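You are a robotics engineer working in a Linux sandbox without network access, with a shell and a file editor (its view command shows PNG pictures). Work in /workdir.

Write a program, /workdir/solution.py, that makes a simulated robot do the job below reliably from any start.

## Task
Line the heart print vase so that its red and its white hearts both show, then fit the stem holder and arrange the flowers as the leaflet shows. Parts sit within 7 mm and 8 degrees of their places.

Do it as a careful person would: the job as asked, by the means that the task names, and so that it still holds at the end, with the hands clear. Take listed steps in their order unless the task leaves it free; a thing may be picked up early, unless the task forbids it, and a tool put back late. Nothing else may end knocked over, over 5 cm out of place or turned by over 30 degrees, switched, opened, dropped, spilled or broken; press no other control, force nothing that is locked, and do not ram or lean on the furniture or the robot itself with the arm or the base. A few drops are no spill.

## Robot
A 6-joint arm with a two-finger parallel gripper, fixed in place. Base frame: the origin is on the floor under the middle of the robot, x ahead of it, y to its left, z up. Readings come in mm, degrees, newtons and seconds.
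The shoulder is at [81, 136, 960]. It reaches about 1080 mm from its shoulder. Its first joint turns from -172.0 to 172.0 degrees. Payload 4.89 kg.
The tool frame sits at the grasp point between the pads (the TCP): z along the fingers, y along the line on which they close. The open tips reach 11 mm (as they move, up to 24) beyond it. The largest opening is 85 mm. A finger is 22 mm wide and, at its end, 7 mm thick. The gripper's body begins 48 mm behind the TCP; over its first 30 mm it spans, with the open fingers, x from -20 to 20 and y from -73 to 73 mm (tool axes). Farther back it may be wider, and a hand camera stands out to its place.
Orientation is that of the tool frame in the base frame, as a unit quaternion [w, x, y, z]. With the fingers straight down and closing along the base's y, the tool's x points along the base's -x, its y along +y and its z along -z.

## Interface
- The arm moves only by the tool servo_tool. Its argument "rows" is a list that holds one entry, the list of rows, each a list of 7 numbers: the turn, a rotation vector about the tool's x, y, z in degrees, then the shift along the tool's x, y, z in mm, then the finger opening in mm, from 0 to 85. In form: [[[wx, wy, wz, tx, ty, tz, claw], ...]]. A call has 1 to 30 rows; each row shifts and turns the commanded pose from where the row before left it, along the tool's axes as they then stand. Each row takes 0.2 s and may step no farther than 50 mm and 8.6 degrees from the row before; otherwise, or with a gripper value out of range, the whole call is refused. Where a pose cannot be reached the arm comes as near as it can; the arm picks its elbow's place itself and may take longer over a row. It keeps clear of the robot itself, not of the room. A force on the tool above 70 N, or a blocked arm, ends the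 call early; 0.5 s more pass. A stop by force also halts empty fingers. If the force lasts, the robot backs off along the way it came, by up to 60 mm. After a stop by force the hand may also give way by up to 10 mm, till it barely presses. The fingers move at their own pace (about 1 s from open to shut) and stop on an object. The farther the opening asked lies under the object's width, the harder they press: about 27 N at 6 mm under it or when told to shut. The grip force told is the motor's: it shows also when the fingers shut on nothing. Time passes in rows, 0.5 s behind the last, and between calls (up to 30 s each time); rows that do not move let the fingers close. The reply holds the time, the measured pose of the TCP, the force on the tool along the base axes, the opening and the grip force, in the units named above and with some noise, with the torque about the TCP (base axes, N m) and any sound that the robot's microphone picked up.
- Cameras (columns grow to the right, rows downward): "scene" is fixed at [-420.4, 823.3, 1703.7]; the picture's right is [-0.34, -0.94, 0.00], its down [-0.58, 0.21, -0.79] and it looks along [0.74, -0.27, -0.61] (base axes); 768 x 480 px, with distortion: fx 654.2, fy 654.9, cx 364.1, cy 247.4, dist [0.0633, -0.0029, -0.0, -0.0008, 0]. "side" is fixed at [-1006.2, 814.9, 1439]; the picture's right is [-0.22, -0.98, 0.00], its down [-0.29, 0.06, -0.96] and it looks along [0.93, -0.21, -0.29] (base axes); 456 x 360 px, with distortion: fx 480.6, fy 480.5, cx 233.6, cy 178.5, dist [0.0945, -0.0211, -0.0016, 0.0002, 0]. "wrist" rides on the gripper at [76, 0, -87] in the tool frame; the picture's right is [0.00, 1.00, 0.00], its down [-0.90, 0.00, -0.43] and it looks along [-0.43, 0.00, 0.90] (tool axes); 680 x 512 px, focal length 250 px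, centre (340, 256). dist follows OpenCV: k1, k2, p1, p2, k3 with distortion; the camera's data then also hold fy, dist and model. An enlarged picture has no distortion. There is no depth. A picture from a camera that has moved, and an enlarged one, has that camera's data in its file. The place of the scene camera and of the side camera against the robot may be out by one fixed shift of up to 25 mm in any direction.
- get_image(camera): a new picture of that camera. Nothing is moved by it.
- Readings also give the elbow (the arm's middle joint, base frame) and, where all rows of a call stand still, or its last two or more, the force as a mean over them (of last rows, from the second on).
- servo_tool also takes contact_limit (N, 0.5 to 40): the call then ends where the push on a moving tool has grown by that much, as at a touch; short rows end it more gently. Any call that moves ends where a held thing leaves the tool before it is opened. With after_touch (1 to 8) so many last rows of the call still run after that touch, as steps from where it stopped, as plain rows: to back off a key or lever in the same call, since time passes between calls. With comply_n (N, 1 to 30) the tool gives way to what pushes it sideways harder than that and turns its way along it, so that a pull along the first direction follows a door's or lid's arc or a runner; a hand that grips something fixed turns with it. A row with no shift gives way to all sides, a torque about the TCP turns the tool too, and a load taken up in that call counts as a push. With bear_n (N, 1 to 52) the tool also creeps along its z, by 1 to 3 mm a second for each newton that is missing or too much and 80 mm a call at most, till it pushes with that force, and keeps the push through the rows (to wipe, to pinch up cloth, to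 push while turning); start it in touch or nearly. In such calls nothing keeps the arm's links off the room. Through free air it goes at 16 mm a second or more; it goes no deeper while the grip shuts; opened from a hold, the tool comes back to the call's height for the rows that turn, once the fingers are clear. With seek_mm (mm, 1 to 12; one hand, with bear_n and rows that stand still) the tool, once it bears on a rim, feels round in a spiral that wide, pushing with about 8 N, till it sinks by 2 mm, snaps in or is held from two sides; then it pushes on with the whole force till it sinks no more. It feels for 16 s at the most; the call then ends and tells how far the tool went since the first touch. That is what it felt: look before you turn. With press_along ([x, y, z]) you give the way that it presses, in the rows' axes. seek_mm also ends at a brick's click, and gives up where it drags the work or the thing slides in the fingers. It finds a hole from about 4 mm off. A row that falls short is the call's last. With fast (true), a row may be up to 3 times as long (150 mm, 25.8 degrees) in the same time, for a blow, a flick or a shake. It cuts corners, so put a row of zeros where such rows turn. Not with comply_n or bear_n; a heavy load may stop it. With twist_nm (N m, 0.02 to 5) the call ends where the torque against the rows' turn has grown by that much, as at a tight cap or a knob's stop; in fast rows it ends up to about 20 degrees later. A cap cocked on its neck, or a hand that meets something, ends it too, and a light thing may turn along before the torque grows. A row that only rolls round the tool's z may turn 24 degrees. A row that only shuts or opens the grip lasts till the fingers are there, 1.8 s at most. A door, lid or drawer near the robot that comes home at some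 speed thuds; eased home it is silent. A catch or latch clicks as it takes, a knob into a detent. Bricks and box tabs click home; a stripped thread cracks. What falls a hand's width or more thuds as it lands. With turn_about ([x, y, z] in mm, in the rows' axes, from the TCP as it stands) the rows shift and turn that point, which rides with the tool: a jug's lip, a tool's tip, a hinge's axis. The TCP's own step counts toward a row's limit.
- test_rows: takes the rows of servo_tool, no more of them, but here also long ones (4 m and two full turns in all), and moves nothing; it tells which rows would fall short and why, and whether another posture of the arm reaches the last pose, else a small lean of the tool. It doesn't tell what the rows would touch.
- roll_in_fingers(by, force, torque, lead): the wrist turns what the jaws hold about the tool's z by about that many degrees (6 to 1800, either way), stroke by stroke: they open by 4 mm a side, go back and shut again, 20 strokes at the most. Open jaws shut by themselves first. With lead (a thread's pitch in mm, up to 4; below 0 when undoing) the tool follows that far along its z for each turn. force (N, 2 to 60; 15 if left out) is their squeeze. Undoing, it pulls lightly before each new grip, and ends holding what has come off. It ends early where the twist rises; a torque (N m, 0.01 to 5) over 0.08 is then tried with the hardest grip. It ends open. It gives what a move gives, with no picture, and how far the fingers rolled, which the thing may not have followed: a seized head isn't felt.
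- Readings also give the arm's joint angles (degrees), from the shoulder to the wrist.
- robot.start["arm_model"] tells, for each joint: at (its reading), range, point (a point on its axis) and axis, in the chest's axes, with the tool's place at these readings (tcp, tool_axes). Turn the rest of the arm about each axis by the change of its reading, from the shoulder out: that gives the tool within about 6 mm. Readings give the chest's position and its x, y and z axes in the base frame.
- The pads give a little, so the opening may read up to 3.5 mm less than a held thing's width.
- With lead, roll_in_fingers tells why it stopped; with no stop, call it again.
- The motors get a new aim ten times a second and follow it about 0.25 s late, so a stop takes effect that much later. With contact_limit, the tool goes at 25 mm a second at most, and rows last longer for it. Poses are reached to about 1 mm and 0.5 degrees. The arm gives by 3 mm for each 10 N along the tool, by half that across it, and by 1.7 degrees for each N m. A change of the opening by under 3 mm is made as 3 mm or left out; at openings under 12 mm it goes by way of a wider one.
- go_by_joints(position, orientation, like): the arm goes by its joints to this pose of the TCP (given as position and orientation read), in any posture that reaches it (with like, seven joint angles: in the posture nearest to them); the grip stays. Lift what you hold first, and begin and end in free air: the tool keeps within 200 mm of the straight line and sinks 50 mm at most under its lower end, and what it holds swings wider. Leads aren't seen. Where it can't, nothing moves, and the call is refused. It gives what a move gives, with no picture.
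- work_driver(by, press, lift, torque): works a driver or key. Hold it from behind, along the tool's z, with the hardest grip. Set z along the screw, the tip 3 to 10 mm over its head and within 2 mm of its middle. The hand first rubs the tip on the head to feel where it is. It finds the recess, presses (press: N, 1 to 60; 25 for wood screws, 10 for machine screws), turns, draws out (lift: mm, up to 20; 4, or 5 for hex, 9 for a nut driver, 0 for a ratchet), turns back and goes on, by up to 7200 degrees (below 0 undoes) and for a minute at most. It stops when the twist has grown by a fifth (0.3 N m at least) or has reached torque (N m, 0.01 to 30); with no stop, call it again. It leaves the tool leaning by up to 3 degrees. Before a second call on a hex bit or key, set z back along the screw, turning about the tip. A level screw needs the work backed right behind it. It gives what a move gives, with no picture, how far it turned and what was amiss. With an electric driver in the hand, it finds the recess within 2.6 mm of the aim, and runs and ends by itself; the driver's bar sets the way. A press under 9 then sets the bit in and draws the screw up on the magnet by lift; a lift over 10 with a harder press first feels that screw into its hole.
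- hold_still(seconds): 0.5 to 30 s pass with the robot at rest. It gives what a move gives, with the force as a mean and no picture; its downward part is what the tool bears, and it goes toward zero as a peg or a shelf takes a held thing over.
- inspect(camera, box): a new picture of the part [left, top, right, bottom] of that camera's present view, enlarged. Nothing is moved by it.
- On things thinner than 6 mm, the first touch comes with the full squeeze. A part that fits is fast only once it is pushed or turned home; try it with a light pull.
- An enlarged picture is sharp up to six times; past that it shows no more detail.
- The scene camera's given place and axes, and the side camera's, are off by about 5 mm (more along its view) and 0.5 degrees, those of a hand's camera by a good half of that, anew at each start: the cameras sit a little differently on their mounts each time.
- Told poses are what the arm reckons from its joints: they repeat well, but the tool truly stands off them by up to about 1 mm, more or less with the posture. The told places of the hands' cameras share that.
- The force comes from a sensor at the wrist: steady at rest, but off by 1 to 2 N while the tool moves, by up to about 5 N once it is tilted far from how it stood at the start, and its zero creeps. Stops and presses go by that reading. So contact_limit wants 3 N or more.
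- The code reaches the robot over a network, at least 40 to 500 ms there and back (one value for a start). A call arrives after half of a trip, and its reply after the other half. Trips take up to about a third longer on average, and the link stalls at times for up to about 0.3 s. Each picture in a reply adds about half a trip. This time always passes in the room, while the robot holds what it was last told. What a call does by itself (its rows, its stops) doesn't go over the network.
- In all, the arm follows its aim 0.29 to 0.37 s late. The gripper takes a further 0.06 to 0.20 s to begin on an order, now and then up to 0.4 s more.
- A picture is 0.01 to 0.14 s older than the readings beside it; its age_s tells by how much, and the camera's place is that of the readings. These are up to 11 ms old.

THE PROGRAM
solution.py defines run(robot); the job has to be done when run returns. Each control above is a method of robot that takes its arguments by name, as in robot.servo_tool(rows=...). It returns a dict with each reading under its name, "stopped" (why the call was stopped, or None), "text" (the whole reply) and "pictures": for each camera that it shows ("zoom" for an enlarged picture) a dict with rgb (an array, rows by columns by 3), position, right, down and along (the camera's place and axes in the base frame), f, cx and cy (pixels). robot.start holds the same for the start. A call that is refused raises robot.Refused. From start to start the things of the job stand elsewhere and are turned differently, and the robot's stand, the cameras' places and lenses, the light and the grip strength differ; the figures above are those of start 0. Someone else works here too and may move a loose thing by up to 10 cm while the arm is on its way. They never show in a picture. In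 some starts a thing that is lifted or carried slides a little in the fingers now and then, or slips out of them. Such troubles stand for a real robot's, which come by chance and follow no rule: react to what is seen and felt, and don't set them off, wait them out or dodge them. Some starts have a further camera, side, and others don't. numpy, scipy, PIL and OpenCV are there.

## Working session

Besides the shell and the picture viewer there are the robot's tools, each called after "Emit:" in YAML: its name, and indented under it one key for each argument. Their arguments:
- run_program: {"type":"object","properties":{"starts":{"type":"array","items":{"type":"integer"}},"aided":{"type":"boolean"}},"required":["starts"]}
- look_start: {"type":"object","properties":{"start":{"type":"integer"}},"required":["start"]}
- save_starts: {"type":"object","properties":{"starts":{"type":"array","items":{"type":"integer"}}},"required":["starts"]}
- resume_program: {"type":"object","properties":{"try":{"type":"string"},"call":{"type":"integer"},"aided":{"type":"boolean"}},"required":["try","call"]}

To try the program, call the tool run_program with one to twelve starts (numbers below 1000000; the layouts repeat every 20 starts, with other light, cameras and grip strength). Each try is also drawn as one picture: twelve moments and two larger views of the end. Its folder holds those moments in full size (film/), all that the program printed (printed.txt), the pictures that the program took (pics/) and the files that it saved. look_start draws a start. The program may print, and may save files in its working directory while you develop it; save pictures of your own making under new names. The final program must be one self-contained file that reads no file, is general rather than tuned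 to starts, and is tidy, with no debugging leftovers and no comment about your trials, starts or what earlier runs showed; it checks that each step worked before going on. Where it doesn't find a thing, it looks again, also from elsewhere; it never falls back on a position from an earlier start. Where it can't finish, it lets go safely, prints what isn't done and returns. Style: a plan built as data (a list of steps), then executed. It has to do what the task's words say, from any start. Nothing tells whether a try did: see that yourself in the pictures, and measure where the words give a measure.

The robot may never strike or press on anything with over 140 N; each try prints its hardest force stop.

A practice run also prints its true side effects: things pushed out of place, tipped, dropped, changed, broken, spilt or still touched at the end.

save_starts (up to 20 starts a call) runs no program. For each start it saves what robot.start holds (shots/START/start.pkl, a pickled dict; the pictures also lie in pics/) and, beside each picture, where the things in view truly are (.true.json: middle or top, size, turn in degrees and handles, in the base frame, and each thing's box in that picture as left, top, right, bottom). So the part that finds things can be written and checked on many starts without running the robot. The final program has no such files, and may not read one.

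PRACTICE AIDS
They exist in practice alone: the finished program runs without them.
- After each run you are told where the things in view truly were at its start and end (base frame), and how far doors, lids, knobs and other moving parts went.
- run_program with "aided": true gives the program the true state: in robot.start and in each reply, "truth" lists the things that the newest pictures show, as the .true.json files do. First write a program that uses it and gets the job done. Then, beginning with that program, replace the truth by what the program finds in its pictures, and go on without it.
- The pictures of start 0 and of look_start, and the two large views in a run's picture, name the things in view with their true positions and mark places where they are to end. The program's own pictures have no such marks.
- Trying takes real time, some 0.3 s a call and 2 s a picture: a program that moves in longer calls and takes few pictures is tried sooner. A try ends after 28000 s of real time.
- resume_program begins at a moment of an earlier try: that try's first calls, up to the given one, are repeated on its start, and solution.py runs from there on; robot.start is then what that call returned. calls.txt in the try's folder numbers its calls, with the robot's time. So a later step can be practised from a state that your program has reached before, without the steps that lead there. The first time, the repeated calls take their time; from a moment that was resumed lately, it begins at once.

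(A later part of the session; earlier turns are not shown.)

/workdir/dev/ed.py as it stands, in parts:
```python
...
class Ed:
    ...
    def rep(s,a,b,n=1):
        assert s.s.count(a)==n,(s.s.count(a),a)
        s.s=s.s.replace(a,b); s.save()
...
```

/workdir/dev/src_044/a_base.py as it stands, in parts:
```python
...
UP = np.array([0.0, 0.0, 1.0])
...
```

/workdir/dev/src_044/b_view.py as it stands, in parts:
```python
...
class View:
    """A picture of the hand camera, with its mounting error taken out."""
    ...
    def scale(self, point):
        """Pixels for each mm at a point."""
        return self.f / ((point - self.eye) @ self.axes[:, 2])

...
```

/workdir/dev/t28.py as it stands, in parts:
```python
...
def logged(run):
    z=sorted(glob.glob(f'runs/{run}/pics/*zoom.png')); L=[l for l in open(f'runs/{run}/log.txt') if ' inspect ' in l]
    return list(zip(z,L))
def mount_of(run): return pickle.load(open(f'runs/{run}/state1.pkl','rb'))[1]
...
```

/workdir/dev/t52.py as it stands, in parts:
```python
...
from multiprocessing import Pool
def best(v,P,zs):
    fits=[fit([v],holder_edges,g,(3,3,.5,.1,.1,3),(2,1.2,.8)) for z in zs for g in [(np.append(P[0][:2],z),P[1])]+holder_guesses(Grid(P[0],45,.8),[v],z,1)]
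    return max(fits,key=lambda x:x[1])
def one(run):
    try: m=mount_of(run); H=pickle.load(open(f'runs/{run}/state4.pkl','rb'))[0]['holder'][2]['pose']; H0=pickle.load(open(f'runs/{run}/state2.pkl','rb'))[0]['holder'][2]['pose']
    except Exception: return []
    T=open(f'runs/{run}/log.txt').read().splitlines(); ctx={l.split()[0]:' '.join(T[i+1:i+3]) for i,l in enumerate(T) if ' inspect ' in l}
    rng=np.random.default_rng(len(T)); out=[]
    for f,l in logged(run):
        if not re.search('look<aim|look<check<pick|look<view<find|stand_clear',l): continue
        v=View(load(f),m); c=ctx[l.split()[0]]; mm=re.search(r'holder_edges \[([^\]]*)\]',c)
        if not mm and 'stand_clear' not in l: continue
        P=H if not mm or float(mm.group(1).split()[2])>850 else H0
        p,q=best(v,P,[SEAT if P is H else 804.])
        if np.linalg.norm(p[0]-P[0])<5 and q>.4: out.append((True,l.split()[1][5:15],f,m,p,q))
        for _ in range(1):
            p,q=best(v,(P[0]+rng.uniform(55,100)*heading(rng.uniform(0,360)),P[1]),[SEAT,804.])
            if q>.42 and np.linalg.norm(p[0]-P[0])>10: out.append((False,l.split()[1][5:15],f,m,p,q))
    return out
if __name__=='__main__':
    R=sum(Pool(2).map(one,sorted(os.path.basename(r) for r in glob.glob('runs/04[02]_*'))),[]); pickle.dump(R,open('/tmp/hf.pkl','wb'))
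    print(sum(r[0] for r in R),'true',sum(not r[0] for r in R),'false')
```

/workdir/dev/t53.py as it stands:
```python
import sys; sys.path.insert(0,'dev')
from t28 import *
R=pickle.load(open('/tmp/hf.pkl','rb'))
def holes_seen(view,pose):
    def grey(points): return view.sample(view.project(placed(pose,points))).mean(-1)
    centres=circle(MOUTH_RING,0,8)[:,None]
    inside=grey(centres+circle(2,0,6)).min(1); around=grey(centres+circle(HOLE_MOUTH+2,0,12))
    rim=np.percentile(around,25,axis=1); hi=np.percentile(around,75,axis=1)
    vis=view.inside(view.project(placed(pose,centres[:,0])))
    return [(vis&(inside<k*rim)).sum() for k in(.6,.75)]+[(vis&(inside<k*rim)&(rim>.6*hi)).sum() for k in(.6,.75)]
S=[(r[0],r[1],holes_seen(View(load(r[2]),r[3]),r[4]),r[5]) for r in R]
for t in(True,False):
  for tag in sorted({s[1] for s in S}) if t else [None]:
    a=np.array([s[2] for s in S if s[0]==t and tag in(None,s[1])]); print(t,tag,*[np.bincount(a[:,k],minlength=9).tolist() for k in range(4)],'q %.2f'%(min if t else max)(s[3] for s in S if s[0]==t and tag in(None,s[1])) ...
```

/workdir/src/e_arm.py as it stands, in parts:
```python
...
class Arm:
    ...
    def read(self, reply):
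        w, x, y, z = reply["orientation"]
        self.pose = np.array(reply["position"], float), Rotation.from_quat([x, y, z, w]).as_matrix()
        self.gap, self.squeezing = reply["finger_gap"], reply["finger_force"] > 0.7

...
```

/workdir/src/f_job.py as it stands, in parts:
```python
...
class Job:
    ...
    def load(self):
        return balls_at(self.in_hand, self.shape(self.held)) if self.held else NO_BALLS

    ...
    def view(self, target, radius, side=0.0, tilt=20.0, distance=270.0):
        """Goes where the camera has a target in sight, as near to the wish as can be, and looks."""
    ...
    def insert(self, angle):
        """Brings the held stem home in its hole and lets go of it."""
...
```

```bash
cd /workdir && sed -n 1,430p src/f_job.py
```

```text
# ---------------------------------------------------------------- the job

@dataclass(eq=False)
class Part:
    """The vase, the liner or the holder: how to find it, and where it was last seen."""
    name: str
    edges: object
    guesses: object
    shape: np.ndarray
    heights: list       # that its origin has on whatever it may stand on, the likeliest first
    pose: tuple = None


@dataclass(eq=False)
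class Stem:
    kind: Kind
    pose: tuple
    source: int         # the number of its hole in the block
    state: str = "waiting"  # or "taken", "lost", "lying", "planted"
    neck: float = 0.0   # the neck's shift that the camera shows at a fresh grip
    misses: int = 0


@dataclass
class Hole:
    mouth: np.ndarray
    axis: np.ndarray
    depth: float

    @classmethod
    def of(cls, holder, angle):
        """The hole at an angle from the heart's long axis; None for the middle one."""
        if angle is None:
            return cls(placed(holder, KNOB_HEIGHT * UP), holder[1][:, 2], MIDDLE_DEPTH)
        lean = np.radians(HOLE_LEAN)
        return cls(placed(holder, HOLE_RING * heading(angle)),
                   holder[1] @ (np.sin(lean) * heading(angle) + np.cos(lean) * UP), HOLE_DEPTH)

    def stem_pose(self, across, height=None):
        """A stem's pose with its tip so far above the mouth, or else fully home."""
        height = -self.depth if height is None else height
        return self.mouth + height * self.axis, frame(self.axis, across)

    def rest_pose(self, across):
        """The pose of a stem that is home and leans outwards as far as the hole lets it."""
        axis = unit(self.axis + 0.11 * self.axis * [1, 1, 0])
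        return self.mouth - self.depth * axis, frame(axis, across)


def grasp_pose(stem, kind, azimuth, lean):
    axes = leaning(azimuth, lean, stem[1][:, 2])
    return placed(stem, (kind.length - kind.hold) * UP) - 12 * axes[:, 2], axes


def is_on_vase(holder):
    return abs(holder[0][2] - SEAT) < 12


def is_flush(holder):
    """Whether the flange is as high all round as when it lies on the vase's rim."""
    return np.abs(placed(holder, circle(FLANGE_RADIUS))[:, 2] - SEAT).max() < 3


def around(centre, radius):
    return centre + radius * np.vstack([LEVEL, -LEVEL])


def sweep(poses, by, count=4):
    """All positions and axes that the poses pass while they shift by a vector."""
    shares = np.linspace(0, 1, count)[:, None]
    return (np.concatenate([position + shares * by for position, _ in poses]),
            np.repeat([axes for _, axes in poses], count, 0))


class Job:
    def __init__(self, robot):
        self.arm = Arm(robot)
        # A picture that shows nothing of what is sought can make the sums on it fail, too.
        self.faults = Trouble, robot.Refused, ValueError, LookupError, cv2.error
        grounds = TABLE + BOARD_HEIGHT, TABLE
        seats = SEAT, SEAT + SHOULDER_THICK
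        self.vase = Part("vase", vase_edges, vase_guesses, tube_balls(VASE_RADIUS, VASE_HEIGHT),
                         [TABLE + VASE_HEIGHT])
        self.liner = Part("pink liner", liner_edges, partial(rim_guesses, radius=LINER_RADIUS),
                          tube_balls(LINER_RADIUS, LINER_HEIGHT),
                          [z + LINER_HEIGHT for z in grounds])
        self.holder = Part("stem holder", holder_edges, holder_guesses, holder_balls(),
                           [*(z + HOLDER_DEPTH for z in grounds), *seats])
        self.spare_liners, self.stems, self.block = [], [], None
        self.held, self.in_hand = None, None
        self.sure = False   # whether the held stem's pose in the hand has just been confirmed

    def those(self, state):
        return [stem for stem in self.stems if stem.state == state]

    # ---- moving about

    def obstacles(self, without=None):
        unplaced = [without, self.held, *self.those("lost")]
        things = [t for t in (self.vase, self.liner, self.holder, *self.stems)
                  if t.pose is not None and t not in unplaced]
        return np.vstack([NO_BALLS, *(balls_at(t.pose, self.shape(t)) for t in things),
                          *(balls_at(pose, self.liner.shape) for pose in self.spare_liners)])

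    @staticmethod
    def shape(thing):
        return stem_balls(thing.kind) if isinstance(thing, Stem) else thing.shape

    def held_pose(self):
        return compose(self.arm.pose, self.in_hand)

    def tool_for(self, pose):
        """The tool's pose that gives the held thing this pose."""
        return compose(pose, invert(self.in_hand))

    def hold(self, thing, pose):
        """Notes that the fingers hold a thing, and where it is."""
        self.held, self.in_hand = thing, compose(invert(self.arm.pose), pose)

    def load(self):
        return balls_at(self.in_hand, self.shape(self.held)) if self.held else NO_BALLS

    def travel(self, goal, opening=None):
        """Goes to a pose by a clear way; empty fingers take the given opening."""
        opening = None if self.held else opening
        if opening is not None and abs(opening - self.arm.opening) > 1:
            if room(*sweep([self.arm.pose], 0, 1), opening, self.obstacles())[0] > 5:
                self.arm.opening = opening
        self.arm.move(*self.arm.route(goal, self.obstacles(), self.load()))
        if opening is not None and abs(opening - self.arm.gap) > 2:
            self.arm.grip(opening)

    def view(self, target, radius, side=0.0, tilt=20.0, distance=270.0):
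        """Goes where the camera has a target in sight, as near to the wish as can be, and looks."""
        back, aside = (70, 0.6) if self.held else (0, 0)
        for more, less, farther in itertools.product((0, 10, 20, 30), (1, 0.5, 0), (0, 60)):
            pose = self.arm.viewpoint(target, bearing(target) + side * less, tilt + more,
                                      distance + back + farther, aside)
            if (self.arm.spare_reach(*pose) > 12
                    and room(*sweep([pose], 0, 1), 85, self.obstacles(), self.load())[0] > 20):
                self.travel(pose, 85)
                return self.arm.look(around(target, radius))
        raise NoWay("there is no place to look from")

    def overview(self, attempt=0):
        """Wide pictures from high above the table; each attempt looks from other places."""
        aside, out = ((0, 660), (-12, 620), (12, 580))[attempt % 3]
        views, middle = [], TABLE_BEARING + aside
        for azimuth in middle + np.array([-18, 0, 18]):
            self.travel((out * heading(azimuth) + (TABLE + 400) * UP, leaning(azimuth, 15)), 85)
            views.append(self.arm.look(around(800 * heading(azimuth) + (TABLE + 60) * UP, 290)))
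        return Grid(830 * heading(middle), 450, 2.0), views

    # ---- finding things

    def is_pink(self, views, pose):
        points = placed(pose, np.vstack([circle(18, z, 8) for z in (-20, -50, -80)]))
        shares = [likeness(v.sample(v.project(points)), "pink")[v.inside(v.project(points))]
                  for v in views]
        return np.append(np.concatenate(shares), 0).mean() > 0.5

    def looks_right(self, part, views, pose):
        if part is self.vase:
            return max(heart_print(v, pose[0][None])[0] for v in views) > 0.07
        return part is not self.liner or self.is_pink(views, pose)

    def spot(self, part, grid, views, heights):
        """Takes the likeliest place of a part in wide pictures as its own, if there is one."""
        guesses = [next((guess for guess in part.guesses(grid, views, z, count=8)
                         if self.looks_right(part, views, guess)), None) for z in heights]
        guesses = [guess for guess in guesses if guess is not None]
        if len(guesses) > 1:
            slack = (3, 3, 0.5, 0.1, 0.1, 3)
            guesses.sort(key=lambda guess: -fit(views, part.edges, guess, slack)[1])
        if guesses:
            self.place(part, self.like_before(part, guesses[0]))

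    def liners(self, grid, views):
        """The liners that stand on the board."""
        return [pose for pose in self.liner.guesses(grid, views, self.liner.heights[0], count=8)
                if fit(views, liner_edges, pose, (4, 4, 4, 0.1, 0.1, 0.1))[1] > 0.55]

    def like_before(self, part, pose):
        """The holder's holes repeat every 45 degrees; this keeps each hole's name."""
        if part is self.holder and part.pose is not None:
            steps = np.round(turn_of(part.pose[1] @ pose[1].T)[2] / 45)
            return pose[0], pose[1] @ turn(45 * steps * UP)
        return pose

    def place(self, part, pose):
        """Notes where a part is; a holder on the vase shows where all of the arrangement is."""
        if part is self.holder and is_on_vase(pose):
            for stem in self.those("planted"):
                stem.pose = compose(pose, compose(invert(part.pose), stem.pose))
            gone = (pose[0] - self.vase.pose[0]) * [1, 1, 0]
            if np.linalg.norm(gone) > 4:
                for thing in (self.vase, self.liner):
                    thing.pose = shifted(thing.pose, gone)
        part.pose = pose

    def refit(self, part, views, heights=None):
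        """Measures a part in close pictures, and tells whether it was there."""
        slack = (3, 3, 0.5, 0.1, 0.1, 3 if part is self.holder else 0.01)
        grid, fits = Grid(part.pose[0], 80 if part is self.vase else 45, 0.8), []
        for z in heights or part.heights[:1]:
            start = np.append(part.pose[0][:2], z), part.pose[1]
            for guess in [start] + part.guesses(grid, views, z, count=1):
                guess = self.like_before(part, guess)
                pose, quality = fit(views, part.edges, guess, slack, (2, 1.2, 0.8))
                fits.append((quality - 0.05 * (z != part.heights[0]), z, pose))
        quality, z, pose = max(fits, key=lambda found: found[0])
        if part is self.holder and quality < 0.75:      # it may not be level
            cocked, better = max((fit(views, part.edges, start, np.full(6, 3), (4, 3, 2, 1.2, 0.8))
                                  for start in (part.pose, pose)), key=lambda found: found[1])
            if better > quality + 0.15:
                pose, quality = cocked, better
        if quality < 0.45 or not self.looks_right(part, views, pose):
            return False
        part.heights.sort(key=lambda height: abs(height - z))
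        self.place(part, pose)
        return True

    def find(self, part):
        """Measures a part from close by, and searches for it if it isn't where it was."""
        below, radius = (0, 70) if part is self.holder else (30, 110)
        known = [(thing, thing.pose) for thing in (self.vase, self.liner, self.holder, *self.stems)]
        for attempt in range(4):
            if attempt:
                self.spot(part, *self.overview(attempt - 1), part.heights)
            with contextlib.suppress(NoWay):
                if self.refit(part, [self.view(part.pose[0] - below * UP, radius)], part.heights):
                    return
            for thing, pose in known:       # a false lead is forgotten
                thing.pose = pose
        raise Trouble(f"the {part.name} was not found")

    def find_stems(self):
        """Measures the block of stems from two sides, and searches for it if need be."""
        known = {stem.source: stem.kind for stem in self.those("waiting")}
        yaws = bearing(self.block[1][:, 0]) + np.array(sorted(range(-45, 46), key=abs))
        guess = self.block
        for attempt in range(4):
            if attempt:
                guess = find_block(*self.overview(attempt - 1), known, yaws)[0]
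            middle = guess[0] + 110 * UP
            views = [self.view(middle, 190, side, 30, 330) for side in (-12, 33)]
            pose, kinds, scores = find_block(Grid(middle, 240, 1.5), views, known, yaws)
            if min(scores.values()) > 0.1 and np.mean(list(scores.values())) > 0.35:
                self.place_stems(pose, kinds)
                return
        raise Trouble("the stems were not found in their block")

    def find_lost(self, stem, hole):
        """Searches for a stem that has left the fingers: in its old or new hole, or lying flat."""
        def likeliest(places):
            return max(((presence(views, pose, stem.kind, sunk) - needed, state, pose)
                        for state, pose, sunk, needed in places), key=lambda found: found[0])

        middle = np.append(stem.pose[0][:2], TABLE + 60)
        in_holes = [("waiting", self.in_block(stem), BLOCK_HEIGHT - BLOCK_FLOOR, 0.4),
                    ("planted", hole.rest_pose(self.holder.pose[1][:, 0]), hole.depth, 0.4)]
        grid = Grid(middle, 330, 2.0)
        views = [self.view(middle, 230, side, tilt, 380)
                 for side, tilt in ((-35, 15), (0, 0), (35, 15), (0, 35))]
        for attempt in range(3):
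            if attempt:
                grid, views = self.overview(attempt - 1)
            surplus, state, pose = likeliest(in_holes)
            if surplus <= 0:
                surplus, state, pose = likeliest(
                    ("lying", find_lying(grid, views, stem.kind, ground), 0, 0.58)
                    for ground in (TABLE, TABLE + BLOCK_HEIGHT))
            if surplus > 0:
                stem.state, stem.pose = state, pose
                return
        raise Trouble(f"the {stem.kind.name} that fell was not found")

    def in_block(self, stem):
        return placed(self.block, BLOCK_HOLES[stem.source]), self.block[1]

    def place_stems(self, block, kinds):
        self.block = block
        if not self.stems:
            self.stems = [Stem(kind, None, hole) for hole, kind in kinds.items()]
        for stem in self.those("waiting"):
            stem.pose = self.in_block(stem)

    def survey(self):
        """Finds the kit, and the camera's mounting error from four views of the holder."""
        for attempt in range(4):
            grid, views = self.overview(attempt)
            for part in (self.vase, self.liner, self.holder):
                self.spot(part, grid, views, part.heights[:1])
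            if any(part.pose is None for part in (self.vase, self.liner, self.holder)):
                continue
            self.stems = []
            self.place_stems(*find_block(grid, views)[:2])
            self.spare_liners = [pose for pose in self.liners(grid, views)
                                 if not self.is_pink(views, pose)]
            close = [self.view(self.holder.pose[0], 70, *place)
                     for place in ((-50, 15, 290), (0, 5, 260), (45, 20, 300), (-15, 38, 270))]
            mount, pose, error = calibrate(close, self.holder.pose)
            if error < 0.3:
                self.arm.mount, self.holder.pose = mount, pose
                self.name_holes()
                return
        raise Trouble("the kit was not found")

    def name_holes(self):
        """Lets the holder's y axis point along the board, away from the robot."""
        position, axes = self.holder.pose
        away = bearing(self.liner.pose[0] - position)
        steps = np.round(wrap(away - bearing(axes[:, 1])) / 45)
        self.holder.pose = position, axes @ turn(45 * steps * UP)

    # ---- liner and holder

    def pick(self, part, below, opening, squeeze, width):
        """Grips a part from above, with the finger tips so far below its origin."""
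        def grasp(azimuth):
            axes = leaning(azimuth, 25)
            return part.pose[0] - below * UP - finger_reach(width) * axes[:, 2], axes

        def worth(azimuth):
            way = sweep([grasp(azimuth)], 50 * UP)
            return (min(room(*way, opening, obstacles).min(), self.arm.spare_reach(*way).min(), 25)
                    - 0.05 * abs(azimuth - out + 10))

        def check(allowed):
            before = part.pose[0]
            view = self.arm.look(placed(part.pose, part.shape[:, :3] * 1.3))
            if not self.refit(part, [view]) or np.linalg.norm(part.pose[0] - before) > allowed:
                raise Trouble(f"the {part.name} is not where it was")

        out, obstacles = bearing(part.pose[0]), self.obstacles(without=part)
        azimuth = max(out + np.arange(-60, 61, 10), key=worth)
        self.travel(shifted(grasp(azimuth), 45 * UP), opening)
        check(15)
        self.arm.settle(shifted(grasp(azimuth), 45 * UP))
        if self.arm.feel(-45 * UP, 4, 5):
            raise Trouble("something is in the fingers' way")
        check(3.5)
        self.arm.settle(grasp(azimuth))
        self.arm.grip(squeeze)
        if abs(self.arm.gap - width) > 2.5:
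            raise Trouble(f"the {part.name} is not between the fingers")
        if part is self.liner:
            part.pose = part.pose[0], frame(UP, self.arm.pose[1][:, 0])
        self.hold(part, part.pose)

    def see_held_part(self, beside=np.zeros((0, 3))):
        """Measures how the liner or the holder sits in the fingers, and gives the picture."""
        part, pose = self.held, self.held_pose()
        view = self.arm.look(np.vstack([placed(pose, part.shape[:, :3] * 1.35), beside]))
        edges, plain, slack = part.edges, view, np.ones(6)
        if part is self.liner:
            pose = pose[0], frame(pose[1][:, 2], self.arm.pose[1][:, 0])
            edges, plain = partial(liner_edges, width=self.arm.gap), view.only("pink")
            slack[5] = 0.02
        fits = [fit([view], edges, pose, slack, (1.3, 0.9, 0.7))]
        for swing in (0, -5, 5, -11, 11):
            start = pose[0], turn(swing * self.arm.pose[1][:, 1]) @ pose[1]
            start = fit([plain], edges, start, 4.5 * slack, (8, 6, 4, 2.5, 1.5))[0]
            fits.append(fit([view], edges, start, slack, (1.3, 0.9, 0.7)))
            best, quality = max(fits, key=lambda found: found[1])
            if quality > 0.8:
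                break
        if quality < 0.55:
            raise Trouble(f"the {part.name} is not seen in the fingers")
        self.hold(part, best)
        return view

    def let_go(self, opening, away):
        self.held.pose = self.held_pose()
        self.held = None
        self.arm.grip(opening)
        self.arm.shift(away, step=15)

    def over_vase(self, height, axes):
        """Brings the held part so high over the vase's rim, and measures both in one picture."""
        for _ in range(3):
            rim = self.vase.pose[0]
            self.travel(self.tool_for((rim + height * UP, axes)))
            rim, clearness = lip_centre(self.see_held_part(rim + circle(VASE_RADIUS + 12)), rim)
            if clearness > 0.17:
                self.vase.pose = rim, LEVEL
                return rim
            self.find(self.vase)
        raise Trouble("the vase is not seen under the hand")

    def nest(self, pose, drop, sink, play, force):
        """Lowers a round foot, `drop` below the held part's origin, by `sink` into an opening.

        At `pose` the foot is level with the opening, and in its middle as far as can be
        seen. It is set down at one spot after another, the likeliest first, till it sinks.
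        """
        def hits(offset):
            return np.exp(-(np.linalg.norm((spots - offset)[..., :2], axis=-1) / play) ** 4)

        spots = Grid(np.zeros(2), 6, 0.3).points.reshape(-1, 3)
        chance, spot = (4 + (spots ** 2).sum(1)) ** -3, np.zeros(3)
        for count in range(30):
            before, foot = self.in_hand, placed(self.in_hand, -drop * UP)
            self.arm.settle(self.tool_for(shifted(pose, spot + 5 * UP)), foot)
            self.arm.feel(-(sink + 7) * UP, force * (1 + count / 20), 2)
            self.see_held_part()
            slid = np.linalg.norm(placed(self.in_hand, -drop * UP) - foot) > play + 0.7
            if not slid and self.held is self.holder:
                self.in_hand = before   # its firm grip is steadier than the pictures
            offset = placed(self.held_pose(), -drop * UP) - placed(pose, -drop * UP)
            if offset[2] < -0.55 * sink:
                return
            self.arm.shift((5 - offset[2]) * UP)
            if not slid:
                chance *= 1 - 0.8 * hits(offset)
                spot = spots[np.argmax(hits(spots[:, None]) @ chance)]
        self.arm.shift(45 * UP, step=10)
        raise Trouble(f"the {self.held.name} does not go in")

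    def is_lined(self):
        """Looks whether the liner stands in the vase, and measures it if so."""
        self.find(self.vase)
        seat = np.append(self.vase.pose[0][:2], TABLE + VASE_FLOOR + LINER_HEIGHT), LEVEL
        view = self.arm.look(around(seat[0] - 40 * UP, 90))
        pose, quality = fit([view.only("pink")], liner_outline, seat, (2, 2, 0.5, 0.3, 0.3, 0.01))
        if quality > 0.53:
            self.liner.pose = pose
        return quality > 0.53

    def is_seated(self):
```

```bash
cd /workdir && sed -n 431,870p src/f_job.py
```

```text
        """Looks whether the holder sits flush on the vase."""
        self.find(self.holder)
        return is_flush(self.holder.pose)

    def line_vase(self):
        if not self.held:
            if self.is_lined():
                return
            self.find(self.liner)
            self.pick(self.liner, 14, 85, 69, 71)
            self.arm.shift(50 * UP, step=10)
        axes = turn((bearing(self.vase.pose[0]) + 180) * UP)
        rim = self.over_vase(LINER_HEIGHT + 25, axes)
        near_side = 0.7 * axes[:, 0]    # a touch swings the liner's foot away from the robot
        self.nest((rim + near_side + LINER_HEIGHT * UP, axes), LINER_HEIGHT, 14, 1.4, 3)
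        tips = placed(self.arm.pose, finger_reach(self.arm.gap) * UP)
        self.arm.feel((rim[2] + 7 - tips[2]) * UP, 4, 5)
        self.let_go(85, 50 * UP)
        if not self.is_lined():
            raise Trouble("the liner is not seen in the vase")

    def fit_holder(self):
        if not self.held:
            if self.is_seated():
                return
            self.pick(self.holder, 12 - KNOB_HEIGHT, 45, 14, 2 * KNOB_RADIUS)
            if is_on_vase(self.holder.pose):
                self.press_home(self.vase.pose[0], frame(UP, self.holder.pose[1][:, 0]))
                return
            self.arm.shift(50 * UP, step=10)
        off_centre = (self.liner.pose[0] - self.vase.pose[0]) * [1, 1, 0]
        axes = self.best_turn(self.vase.pose[0] + FLANGE_THICK * UP)
        rim = self.over_vase(FLANGE_THICK + 55, axes)
        liner_top = rim + off_centre / 2 + (VASE_FLOOR + LINER_HEIGHT - VASE_HEIGHT) * UP
        self.nest((liner_top + HOLDER_DEPTH * UP, axes), HOLDER_DEPTH, 11, 1.5, 4)
        self.press_home(rim, axes)

    def press_home(self, rim, axes):
        """Eases the held holder's shoulder into the vase's mouth, presses it down and lets go."""
        for _ in range(5):
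            self.nest((rim + (FLANGE_THICK + SHOULDER_THICK) * UP, axes),
                      FLANGE_THICK, SHOULDER_THICK, 0.8, 8)
            self.arm.feel(-8 * UP, 14, 1.5)
            self.see_held_part()
            if is_flush(self.held_pose()):
                break
            lean = self.held_pose()[1][:, 2]
            if angle_between(lean, UP) > 1.5:       # its high side rests on the lip
                rim = rim + 0.8 * heading(bearing(lean))
            self.arm.shift(8 * UP)
            self.see_held_part()
        else:
            self.arm.shift(40 * UP, step=10)
            raise Trouble("the holder does not go home")
        self.let_go(45, 45 * UP)
        self.holder.heights.sort(key=lambda height: abs(height - SEAT))
        if not self.is_seated():
            raise Trouble("the holder is not flush with the vase")

    def best_turn(self, position):
        """The holder's axes on the vase: as square to the robot as leaves room for the hand."""
        best, most = None, -np.inf
        for yaw in bearing(position) - 90 + np.array([0, 10, 20, -10, 30]):
            holder = position, turn(yaw * UP)
            obstacles, least = balls_at(holder, self.holder.shape), 9.0
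            for kind, angle in ARRANGEMENT:
                hole = Hole.of(holder, angle)
                least = min(least, self.ways_in(kind, hole, holder, obstacles)[0][0])
                planted = balls_at(hole.stem_pose(holder[1][:, 0]), stem_balls(kind))
                obstacles = np.vstack([obstacles, planted])
            if least > most + 1:
                best, most = holder[1], least
        return best

    # ---- stems

    def rank_grasps(self, kind, stem, azimuths, leans, lift, obstacles, sight):
        """Ways to hold a stem and move it by `lift`, as (leeway, azimuth, lean), best first.

        With `sight`, the camera has to see the stem's tip once it has risen by so much.
        """
        choices = list(itertools.product(azimuths, leans))
        poses = [grasp_pose(stem, kind, azimuth, lean) for azimuth, lean in choices]
        way, opening = sweep(poses, lift), 2 * kind.head + 10
        leeway = np.min([room(*way, opening, obstacles), 2 * self.arm.spare_reach(*way),
                         lowest(*way, opening) - stem[0][2] + 14], 0)
        leeway = leeway.reshape(len(choices), -1).min(1)
        if sight:
            tip = placed(stem, sight * UP)
            eyes = np.array([self.arm.eye_pose(shifted(pose, tip - stem[0]))[0] for pose in poses])
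            rays, others = unit(eyes - tip), obstacles[obstacles[:, 2] > tip[2] + 8]
            off = np.linalg.norm(np.cross(others[:, None, :3] - tip, rays), axis=-1) - others[:, 3:]
            leeway = np.minimum(leeway, off.min(0, initial=100) + 10)
        out = bearing(stem[0])
        return sorted(((gap, *choice) for gap, choice in zip(leeway, choices)), reverse=True,
                      key=lambda c: min(c[0], 20) - 0.1 * abs(c[2] - 33) - 0.02 * abs(c[1] - out))

    def ways_in(self, kind, hole, holder, obstacles, leans=range(25, 56, 6)):
        across = holder[1][:, 0]
        azimuths = ([bearing(across) + 90] if kind is HEART
                    else bearing(hole.mouth) + np.arange(-100, 101, 10))
        lift, sight = (hole.depth + 18) * hole.axis, 0 if kind is HEART else hole.depth + 8
        return self.rank_grasps(kind, hole.stem_pose(across), azimuths, leans, lift,
                                obstacles, sight)

    def ways_out(self, stem, lean):
        out, obstacles, sight = bearing(stem.pose[0]), self.obstacles(without=stem), 45
        if stem.state == "lying":
            along = bearing(stem.pose[1][:, 2])
            azimuths = [along] if stem.kind is HEART else [along, along - 20, along + 20]
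            obstacles, sight = np.vstack([obstacles, balls_at(self.block, block_balls())]), 0
        elif stem.kind is HEART:
            azimuths = [out + wrap(bearing(stem.pose[1][:, 1]) - out, 180)]
        else:
            azimuths = out + np.arange(-60, 61, 10)
        return self.rank_grasps(stem.kind, stem.pose, azimuths, [lean], 50 * UP, obstacles, sight)

    def best_grasp(self, stem, hole):
        """The way to hold a stem that leaves most room, both where it is and at its hole."""
        pairs = {}
        for way in self.ways_in(stem.kind, hole, self.holder.pose, self.obstacles()):
            if way[2] not in pairs:
                pairs[way[2]] = way, self.ways_out(stem, way[2])[0]
        return max(pairs.values(), key=lambda pair: min(pair[0][0], pair[1][0], 14))[1]

    def see_standing(self, stem):
        """Measures a stem that stands upright in its hole, and tells whether it is there."""
        kind, sunk = stem.kind, BLOCK_HEIGHT - BLOCK_FLOOR
        top = placed(stem.pose, kind.length * UP)
        if kind is HEART:
            view = self.arm.look(around(top - 20 * UP, 45))
            rises = (0, -4, 4) if stem.state == "planted" else (0,)
            pose, quality = fit_heart(view, stem.pose, rises)
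            if quality > 0.7:
                stem.pose = pose
            return quality > 0.7
        foot = placed(stem.pose, sunk * UP)
        view = self.arm.look(np.vstack([around(foot, 25), around(top - 20 * UP, 20)]))
        end, head, seen = trace(view, stem.pose, kind, sunk, 7)
        found = ray_to_plane(view, end, foot, UP)
        ahead = unit((found - view.eye) * [1, 1, 0])
        found += 2.3 * ahead
        if (seen < 0.7 or np.linalg.norm(found - foot) > 8
                or head_colour(view, stem.pose, kind) != kind.colour):
            return False
        axes = frame(head + ahead * ((found - foot) @ ahead) - found, stem.pose[1][:, 0])
        stem.pose = found - sunk * axes[:, 2], axes
        return True

    def see_neck(self, pose, kind):
        view = self.arm.look(around(placed(pose, kind.neck * UP), 28))
        return neck_shift(view, pose[0], pose[1][:, 2], kind)

    def grip_stem(self, stem, azimuth, lean):
        """Shuts the fingers on the head that is between them, and tells whether they hold it."""
        self.arm.settle(grasp_pose(stem.pose, stem.kind, azimuth, lean))
        self.arm.grip(stem.kind.squeeze)
        if self.arm.gap > stem.kind.squeeze + 2:
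            self.hold(stem, stem.pose)
            stem.neck = self.see_neck(stem.pose, stem.kind)
        return self.held is stem

    def take_lying(self, stem, hole):
        """Takes a fallen stem by its head, if the hand has room there."""
        kind = stem.kind
        leeway, azimuth, lean = self.best_grasp(stem, hole)
        if leeway < 0:
            return
        above = shifted(grasp_pose(stem.pose, kind, azimuth, lean), 70 * UP)
        self.travel(above, 2 * kind.head + 10)
        self.arm.settle(above)
        stem.state = "lost"
        if self.arm.feel(-70 * UP, 3, 3):
            self.arm.shift(2.5 * UP)
        self.arm.grip(kind.squeeze)
        if not self.arm.squeezing:
            raise Trouble(f"the fallen {kind.name} is not between the fingers")
        stem.state, self.sure = "taken", False
        self.hold(stem, stem.pose)
        self.arm.shift(70 * UP, step=8)

    def take_stem(self, kind, hole):
        """Takes a fallen stem, or else the nearest in the block, with a grasp to suit its hole."""
        for stem in self.those("lying"):
            self.take_lying(stem, hole)
        if self.held:
            return
        if not any(stem.kind is kind for stem in self.those("waiting")):
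            raise Trouble(f"the fallen {kind.name} lies where the hand has no room")
        opening = 2 * kind.head + 14
        for attempt in range(4):
            if attempt or kind is HEART:
                self.find_stems()
            stem = min((s for s in self.those("waiting") if s.kind is kind),
                       key=lambda s: np.linalg.norm(s.pose[0]))
            _, azimuth, lean = self.best_grasp(stem, hole)
            self.travel(shifted(grasp_pose(stem.pose, kind, azimuth, lean), 45 * UP), opening)
            if not self.see_standing(stem):
                continue
            if kind is HEART:
                _, azimuth, lean = self.ways_out(stem, lean)[0]
            self.arm.settle(shifted(grasp_pose(stem.pose, kind, azimuth, lean), 45 * UP))
            if self.arm.feel(-45 * UP, 4, 5) or not (kind is HEART or self.see_standing(stem)):
                self.arm.shift(45 * UP)
                continue
            if self.grip_stem(stem, azimuth, lean):
                stem.state = "taken"
                self.arm.shift(52 * stem.pose[1][:, 2], step=8)
                self.sure = kind is not HEART and self.see_tip(7, 4)
                return
            self.arm.grip(opening)
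            self.arm.shift(45 * UP)
        raise Trouble(f"no {kind.name} could be taken")

    def tip_seen(self, view, swing):
        """The held stem's pose as a picture shows it, and the share of it that is seen."""
        kind, pose = self.held.kind, self.held_pose()
        end, head, seen = trace(view, pose, kind, 0, swing)
        end += 1.3 * frame(end - view.eye, pose[1][:, 2])[:, 0]
        tip = ray_to_sphere(view, end, head, kind.length - kind.hold)
        for _ in range(2):
            axis = unit(head - tip)
            head = head + axis * (neck_shift(view, tip, axis, kind) - self.held.neck)
            tip = ray_to_sphere(view, end, head, kind.length - kind.hold)
        return (tip, frame(head - tip, pose[1][:, 0])), seen

    def see_tip(self, swing, allowed):
        """Measures the held stem, and tells whether it was about where it was thought to be."""
        pose = self.held_pose()
        neck = placed(pose, (self.held.kind.neck + 10) * UP)
        view = self.arm.look(np.vstack([around(pose[0], 1.7 * swing), neck]))
        found, seen = self.tip_seen(view, swing)
        if seen > 0.8:
            self.hold(self.held, found)
        return seen > 0.8 and np.linalg.norm(found[0] - pose[0]) < allowed

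    def see_held_stem(self, axes):
        """Measures the held stem beside the vase, where nothing hides it, till two looks agree."""
        out = heading(bearing(self.holder.pose[0]))
        for ahead, side, swing in ((115, 60, 12), (115, 60, 35), (130, 35, 12), (115, 80, 12),
                                   (150, 60, 35), (150, 35, 12), (150, 10, 35), (150, 60, 12)):
            tip = self.holder.pose[0] - ahead * out + side * np.cross(UP, out) + 25 * UP
            pose = tip - axes @ self.in_hand[0], axes
            if room(*sweep([pose], 0, 1), self.arm.gap, self.obstacles(), self.load())[0] > 10:
                self.travel(pose)
                if self.see_tip(swing, 3):
                    return
        raise Trouble(f"the {self.held.kind.name} is not seen in the fingers")

    def over_hole(self, angle, azimuth, lean, height):
        """The tool's pose that has the held stem in line with its hole."""
        hole = Hole.of(self.holder.pose, angle)
        across = self.holder.pose[1][:, 0]
        if self.held.kind is HEART:
            held = leaning(azimuth, lean) @ self.in_hand[1][:, 0]
            across = across * np.sign(across @ held)
        else:
            across = leaning(azimuth, lean, hole.axis) @ self.in_hand[1][:, 0]
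        search = 2.2 * heading(137.0 * self.held.misses) * (self.held.misses > 2)
        return self.tool_for(shifted(hole.stem_pose(across, height), search))

    def aim(self, angle, azimuth, lean):
        """Brings the held stem's tip just over its hole."""
        kind, doubted = self.held.kind, None
        for _ in range(5):
            if not self.sure:
                self.see_held_stem(leaning(azimuth, lean))
            self.sure = False
            self.travel(self.over_hole(angle, azimuth, lean, 14))
            pose = self.held_pose()
            flange = placed(self.holder.pose, circle(FLANGE_RADIUS + 4, 0, 8))
            view = self.arm.look(np.vstack([flange, placed(pose, (kind.neck + 10) * UP)]))
            if not self.refit(self.holder, [view]):
                self.arm.shift(40 * pose[1][:, 2])
                self.find(self.holder)
                continue
            found, seen = self.tip_seen(view, 8) if kind is not HEART else (pose, 0)
            confirmed = doubted is not None and np.linalg.norm(doubted - self.in_hand[0]) < 2
            if seen > 0.8 and 2.5 < np.linalg.norm(found[0] - pose[0]) < 16 and not confirmed:
                doubted = self.in_hand[0]
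                continue
            self.arm.settle(self.over_hole(angle, azimuth, lean, 5), self.in_hand[0])
            return
        raise Trouble(f"the {kind.name} could not be brought over its hole")

    def push_in(self, hole):
        """Lowers the held stem till it meets something, and gives its tip's depth in the hole."""
        def depth():
            return (hole.mouth - self.held_pose()[0]) @ hole.axis

        stem = self.held
        if self.arm.feel((depth() - ENGAGED) * hole.axis, 3, 2):
            return depth()
        for force in (3, 6, 9):
            self.arm.feel((depth() - hole.depth - 10) * hole.axis, force, 3)
            if force > 3 or abs(depth() - hole.depth) > 3:
                slide = self.see_neck(self.held_pose(), stem.kind) - stem.neck
                self.hold(stem, shifted(self.held_pose(), slide * hole.axis))
            if not ENGAGED < depth() < hole.depth - 3:
                break
        return depth()

    def insert(self, angle):
        """Brings the held stem home in its hole and lets go of it."""
        stem, kind = self.held, self.held.kind
        for _ in range(6):
            hole = Hole.of(self.holder.pose, angle)
            _, azimuth, lean = self.ways_in(kind, hole, self.holder.pose, self.obstacles(),
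                                            [angle_between(-self.in_hand[1][:, 2], UP)])[0]
            self.aim(angle, azimuth, lean)
            hole = Hole.of(self.holder.pose, angle)
            depth = self.push_in(hole)
            if ENGAGED + 1 < depth < hole.depth + 7:
                stem.state = "lost"     # till it has been seen in its hole
                self.let_go(2 * kind.head + 10, 45 * hole.axis)
                stem.pose = hole.rest_pose(self.holder.pose[1][:, 0])
                return
            stem.misses += 1
            if stem.misses > 1 and abs(depth) < 8:      # the touch shows where the tip is
                stem.neck -= depth
            self.arm.shift((depth + 14) * hole.axis, step=10)
        raise Trouble(f"the {kind.name} does not go into its hole")

    def plant(self, kind, angle):
        hole = Hole.of(self.holder.pose, angle)
        for stem in self.those("lost"):
            self.find_lost(stem, hole)
            if stem.state == "planted":
                return
        if not self.held:
            self.take_stem(kind, hole)
        stem = self.held
        self.insert(angle)
        if not self.is_planted(stem):
            raise Trouble(f"the {kind.name} is not seen in its hole")
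        stem.state = "planted"

    def is_planted(self, stem):
        """Looks whether a stem stands in its hole; a red head is proof enough by itself."""
        kind = stem.kind
        view = self.arm.look(np.vstack([around(placed(stem.pose, (kind.length - 20) * UP), 30),
                                        around(placed(stem.pose, HOLE_DEPTH * UP), 20)]))
        return (head_colour(view, stem.pose, kind) == kind.colour
                and (kind.colour == "red" or trace(view, stem.pose, kind, HOLE_DEPTH, 4)[2] > 0.7))

    def square_heart(self):
        """Turns the heart in its hole till it lies along the line of two opposite holes."""
        heart = next(stem for stem in self.stems if stem.kind is HEART)
        wanted, lean, opening = bearing(self.holder.pose[1][:, 0]), 31, 2 * HEART.head + 10
        for _ in range(4):
            heart.state = "planted"
            azimuth = wanted + 90 + wrap(bearing(heart.pose[1][:, 0]) - wanted, 180)
            self.travel(shifted(grasp_pose(heart.pose, HEART, azimuth, lean), 45 * UP), opening)
            if not self.see_standing(heart):
                raise Trouble("the heart is not seen in the holder")
            error = wrap(bearing(heart.pose[1][:, 0]) - wanted, 180)
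            if abs(error) < 3:
                return
            azimuth = wanted + 90 + error
            self.arm.settle(shifted(grasp_pose(heart.pose, HEART, azimuth, lean), 45 * UP))
            self.arm.feel(-45 * UP, 4, 5)
            if not self.grip_stem(heart, azimuth, lean):
                raise Trouble("the heart could not be taken")
            self.arm.move(self.tool_for((heart.pose[0], heart.pose[1] @ turn(-error * UP))))
            self.let_go(opening, 45 * UP)
        raise Trouble("the heart stays askew")

    def stand_clear(self):
        self.view(self.holder.pose[0] + 80 * UP, 140, 0, 35, 380)

    # ---- when something goes wrong

    def recover(self):
        """Finds out whether the fingers still hold their load, and backs off."""
        self.arm.grip(self.arm.opening)
        if self.held and not self.arm.squeezing:
            if isinstance(self.held, Stem):
                self.held.state, self.held.pose = "lost", self.held_pose()
            self.held = None
        if not self.held:
            self.arm.grip(self.arm.opening + 20)
        self.arm.feel(40 * UP, 6, 5)

    def put_back(self):
        """Sets a held thing down where it was taken from; a stem feels for its hole."""
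        if not self.held:
            return
        home = self.held.pose
        for aside in (0 * UP, *circle(2.5, 0, 6), *circle(5, 0, 10)):
            self.travel(self.tool_for(shifted(home, aside + 50 * UP)))
            self.arm.feel(-56 * UP)
            if self.held_pose()[0][2] < home[0][2] + 15:
                break
            self.arm.shift(15 * UP)
        self.let_go(self.arm.gap + 14, 60 * UP)


# ---------------------------------------------------------------- the plan

# The leaflet's view from above: angles run anticlockwise from the heart's long axis.
ARRANGEMENT = [(HEART, None), (WHITE_BUD, 45), (WHITE_BUD, 225), (PINK_BUD, 135), (PINK_BUD, 315),
               (ROSE, 90), (ROSE, 0), (ROSE, 180), (ROSE, 270)]

PLAN = [("find the kit", Job.survey, ()),
        ("line the vase with the pink liner", Job.line_vase, ()),
        ("fit the stem holder", Job.fit_holder, ()),
        ("put the heart pick in the middle hole", Job.plant, ARRANGEMENT[0]),
        ("square the heart with the holes", Job.square_heart, ()),
        *((f"put a {kind.name} in the hole at {angle} degrees", Job.plant, (kind, angle))
          for kind, angle in ARRANGEMENT[1:]),
        ("take the hand clear", Job.stand_clear, ())]


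def carry_out(job, name, action, arguments):
    """Tries one step up to six times, and tells whether it worked."""
    for _ in range(6):
        try:
            action(job, *arguments)
            return True
        except job.faults as trouble:
            print(f"Trying to {name}: {trouble}.")
        with contextlib.suppress(*job.faults):
            job.recover()
    return False


def run(robot):
    job = Job(robot)
    for number, step in enumerate(PLAN):
        if not carry_out(job, *step):
            with contextlib.suppress(*job.faults):
                job.put_back()
            print("Not done:", "; ".join(name for name, _, _ in PLAN[number:]))
            return
    print("All done.")
```

```bash
cd /workdir && cat dev/ed.py && cat dev/t28.py | head -40 && grep -n "view.scale\|\.scale(" src/*.py && ls runs | tail -30 | tr '\n' ' '
```

```text
import re
class Ed:
    def __init__(s,name): s.p=f'src/{name}.py'; s.s=open(s.p).read()
    def rep(s,a,b,n=1):
        assert s.s.count(a)==n,(s.s.count(a),a)
        s.s=s.s.replace(a,b); s.save()
    def meth(s,name,new):
        m=re.search(r'^    def %s\(.*?(?=^    def |^    # ---- |^    @|^\n\n# -----|^\n\n?\S|\Z)'%name,s.s,re.S|re.M)
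        s.s=s.s[:m.start()]+(new.strip('\n')+'\n\n' if new else '')+s.s[m.end():]; s.save()
    def func(s,name,new):
        m=re.search(r'^def %s\(.*?(?=^\S|\Z)'%name,s.s,re.S|re.M)
        s.s=s.s[:m.start()]+(new.strip('\n')+'\n\n\n' if new else '')+s.s[m.end():]; s.save()
    def save(s): open(s.p,'w').write(re.sub(r'\n{4,}','\n\n\n',s.s))
import sys; sys.path.insert(0,'dev')
from ld import *
src(globals())
def logged(run):
    z=sorted(glob.glob(f'runs/{run}/pics/*zoom.png')); L=[l for l in open(f'runs/{run}/log.txt') if ' inspect ' in l]
    return list(zip(z,L))
def mount_of(run): return pickle.load(open(f'runs/{run}/state1.pkl','rb'))[1]
if __name__=='__main__':
    run,*calls=sys.argv[1:]
    print(*[f for f,l in logged(run) if l.split()[0] in calls])
src/b_view.py:135:    span = max(2.5, reach * view.scale(placed(pose, points.mean(0))))
src/b_view.py:154:    return (((view.project(points) - pixels) * normals).sum(1) / view.scale(points))[found]
src/b_view.py:179:    good = sum((np.abs(misfit(v, pose, m)) < max(0.4, 0.8 / v.scale(pose[0]))).sum()
src/c_parts.py:25:    size = int(15 * view.scale(np.reshape(rims, (-1, 3)).mean(0))) | 1
src/c_parts.py:36:    size = max(3, int(4 * view.scale(grid.points.mean((0, 1)) + z * UP)) | 1)
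src/c_parts.py:78:    size = int(13 * view.scale(grid.points.mean((0, 1)) + z * UP)) | 1
src/d_stems.py:118:        size = int((8 if sunk else 2) * view.scale(pose[0])) | 1
043_start97 043_start98 043_start99 044_start1006 044_start19174 044_start2027 044_start250195 044_start3048 044_start4069 044_start5090 044_start610216 044_start6111 044_start7132 044_start8153 044_start987637 045_start19174 045_start78 045_start87 045_start94 046_start19174 046_start87 046_start94 047_start101 047_start19174 047_start78 047_start87 048_start100 048_start103 048_start104 048_start94 
```

```bash
cd /workdir && sed -n 105,135p src/d_stems.py && python3 - <<'E'
import sys; sys.path.insert(0,'dev')
from ed import Ed
b=Ed('b_view')
b.rep('''    def inside(self, pixels):''','''    def window(self, length, point):
        """An odd number of pixels that is about as wide as a length at a point."""
        return int(np.clip(length * self.scale(point), 3, 151)) | 1

    def inside(self, pixels):''')
c=Ed('c_parts')
c.rep("size = int(15 * view.scale(np.reshape(rims, (-1, 3)).mean(0))) | 1","size = view.window(15, np.reshape(rims, (-1, 3)).mean(0))")
c.rep("size = max(3, int(4 * view.scale(grid.points.mean((0, 1)) + z * UP)) | 1)","size = view.window(4, grid.points.mean((0, 1)) + z * UP)")
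c.rep("size = int(13 * view.scale(grid.points.mean((0, 1)) + z * UP)) | 1","size = view.window(13, grid.points.mean((0, 1)) + z * UP)")
E
python3 - <<'E'
import sys,os,re,glob; sys.path.insert(0,'/workdir/dev'); os.chdir('/workdir')
from t28 import *
run='042_start'+sorted(glob.glob('runs/042_*'))[0].split('start')[1]
m=mount_of(run); H=pickle.load(open(f'runs/{run}/state4.pkl','rb'))[0]['holder'][2]['pose']
sc=[]
for f,l in logged(run):
    v=View(load(f),m); sc.append((l.split()[1][:25],round(v.scale(H[0]),1),v.rgb.shape))
print(sorted(set(sc),key=lambda s:-s[1])[:12])
E
```

```text
    """How much each pixel looks like a thin stem of this kind."""
    image = likeness(view.rgb, kind.stem_colour)
    return ramp(cv2.morphologyEx(image, cv2.MORPH_TOPHAT, np.ones((21, 21))), 0.1, 0.4)


def presence(views, pose, kind, sunk):
    """How much a stem seems to be at a pose, from 0 to 1; the worst view does not count.

    A stem that is `sunk` in a hole has play there, and is looked for more loosely.
    """
    stick = placed(pose, np.arange(sunk + 3, kind.neck - 15, 4)[:, None] * UP)
    shares = []
    for view in views:
        size = int((8 if sunk else 2) * view.scale(pose[0])) | 1
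        image = cv2.dilate(stick_image(view, kind), np.ones((size, size)))
        head = view.sample(view.project(placed(pose, head_points(kind))))
        pixels = view.project(stick)
        shares.append(np.mean(view.sample(pixels, image) * view.inside(pixels))
                      * min(1.0, 0.3 + likeness(head, kind.colour).mean()))
    return np.mean(sorted(shares)[1:])


def find_lying(grid, views, kind, ground):
    """The likeliest pose of a stem that lies on level ground."""
    axes = frame(np.array([1, 0, 0.04 if kind is HEART else 0.1]), LEVEL[1])
    stations = np.arange(-15, kind.length - 6, 6)
    marks = (ground + 2) * UP + stations[:, None] * axes[:, 2]
    sticks = [stick_image(view, kind) for view in views]
    heads = [likeness(view.rgb, kind.colour) - stick for view, stick in zip(views, sticks)]
    gaps = [-stick for stick in sticks]
    scores = []
[('look<see_neck<grip_stem', np.float64(42.4), (512, 680, 3)), ('look<see_standing<take_st', np.float64(19.3), (512, 680, 3)), ('look<see_neck<grip_stem', np.float64(15.3), (512, 680, 3)), ('look<see_neck<grip_stem', np.float64(15.2), (512, 680, 3)), ('look<see_standing<take_st', np.float64(14.5), (512, 680, 3)), ('look<see_neck<grip_stem', np.float64(13.9), (512, 680, 3)), ('look<see_tip<take_stem', np.float64(12.1), (512, 680, 3)), ('look<see_neck<grip_stem', np.float64(9.3), (512, 680, 3)), ('look<view<survey', np.float64(8.8), (512, 680, 3)), ('look<see_standing<take_st', np.float64(8.5), (512, 680, 3)), ('look<see_neck<grip_stem', np.float64(8.0), (512, 680, 3)), ('look<check<pick', np.float64(7.6), (512, 680, 3))]
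```

```bash
cd /workdir && python3 - <<'E'
s=open('dev/t52.py').read()
s=s.replace("""def best(v,P,zs):
    fits=""","""cv2.setNumThreads(1)
def best(v,P,zs):
  try:
    fits=""").replace("""    return max(fits,key=lambda x:x[1])
""","""    return max(fits,key=lambda x:x[1])
  except Exception: return P,0
""").replace("runs/04[02]_*","runs/04[0278]_*").replace("for _ in range(1)","for _ in range(2)")
open('dev/t52.py','w').write(s)
E
ls -d runs/04[0278]_* | wc -l; time timeout 560 python3 dev/t52.py
```

```text
32
394 true 76 false
real	2m34.278s
user	4m45.265s
sys	0m0.584s
```

```bash
cd /workdir && python3 dev/t53.py
```

```text
True aim<insert [0, 0, 0, 0, 5, 12, 42, 45, 36] [0, 0, 0, 0, 2, 5, 34, 52, 47] [0, 0, 1, 10, 29, 22, 20, 31, 27] [0, 0, 1, 9, 25, 21, 21, 27, 36] q 0.57
True aim<plant [0, 0, 0, 0, 4, 13, 32, 55, 16] [0, 0, 0, 0, 4, 2, 31, 56, 27] [0, 0, 1, 8, 28, 21, 22, 27, 13] [0, 0, 1, 8, 28, 17, 21, 24, 21] q 0.63
True check<pick [0, 0, 0, 4, 15, 8, 21, 2, 0] [0, 0, 0, 0, 5, 14, 6, 24, 1] [0, 0, 2, 17, 5, 3, 21, 2, 0] [0, 0, 2, 15, 7, 1, 1, 23, 1] q 0.81
True view<find [0, 0, 0, 2, 1, 1, 2, 38, 17] [0, 0, 0, 1, 2, 0, 2, 21, 35] [0, 0, 0, 2, 1, 1, 2, 38, 17] [0, 0, 0, 1, 2, 0, 2, 21, 35] q 0.84
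True view<stand [0, 0, 0, 0, 0, 0, 0, 12, 11] [0, 0, 0, 0, 0, 0, 0, 9, 14] [0, 0, 0, 0, 0, 15, 8, 0, 0] [0, 0, 0, 0, 0, 15, 8, 0, 0] q 0.58
False None [44, 14, 14, 1, 2, 0, 1, 0, 0] [35, 16, 15, 5, 3, 1, 1, 0, 0] [55, 8, 10, 0, 2, 0, 1, 0, 0] [50, 12, 8, 3, 1, 1, 1, 0, 0] q 0.98
```

```bash
cd /workdir && cat >> dev/t53.py <<'E'
for t in (False,True):
    print(t,[(i,round(s[3],2),int(s[2][1]),int(R[i][4][0][2])) for i,s in enumerate(S) if s[0]==t and (s[2][1]>=3 or s[3]>.55 if not t else s[2][1]<=4 or s[3]<.64)])
E
python3 dev/t53.py | tail -2 | sed 's/np.float64//g'
```

```text
False [(43, (0.58), 1, 803), (55, (0.47), 3, 910), (66, (0.6), 0, 911), (72, (0.62), 0, 803), (86, (0.66), 1, 803), (89, (0.46), 3, 803), (90, (0.6), 0, 804), (92, (0.72), 1, 804), (115, (0.62), 0, 803), (116, (0.68), 0, 804), (123, (0.61), 0, 910), (168, (0.57), 3, 910), (181, (0.59), 2, 804), (241, (0.44), 3, 911), (244, (0.44), 4, 804), (245, (0.5), 3, 803), (247, (0.61), 0, 804), (278, (0.95), 4, 803), (280, (0.98), 6, 803), (281, (0.47), 5, 804), (440, (0.42), 4, 804)]
True [(6, (0.89), 4, 911), (68, (0.93), 4, 911), (136, (0.89), 4, 803), (171, (0.7), 4, 911), (173, (0.58), 8, 911), (178, (0.88), 4, 804), (201, (0.88), 4, 911), (208, (0.63), 6, 911), (210, (0.6), 7, 912), (213, (0.83), 4, 803), (227, (0.85), 4, 804), (243, (0.89), 4, 804), (328, (0.61), 6, 911), (329, (0.59), 8, 910), (338, (0.88), 4, 911), (344, (0.64), 7, 911), (356, (0.64), 7, 912), (358, (0.57), 6, 911), (359, (0.58), 6, 911), (360, (0.61), 7, 911), (400, (0.88), 4, 912), (431, (0.92), 4, 911), (445, (0.95), 3, 911), (462, (0.97), 4, 911)]
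```

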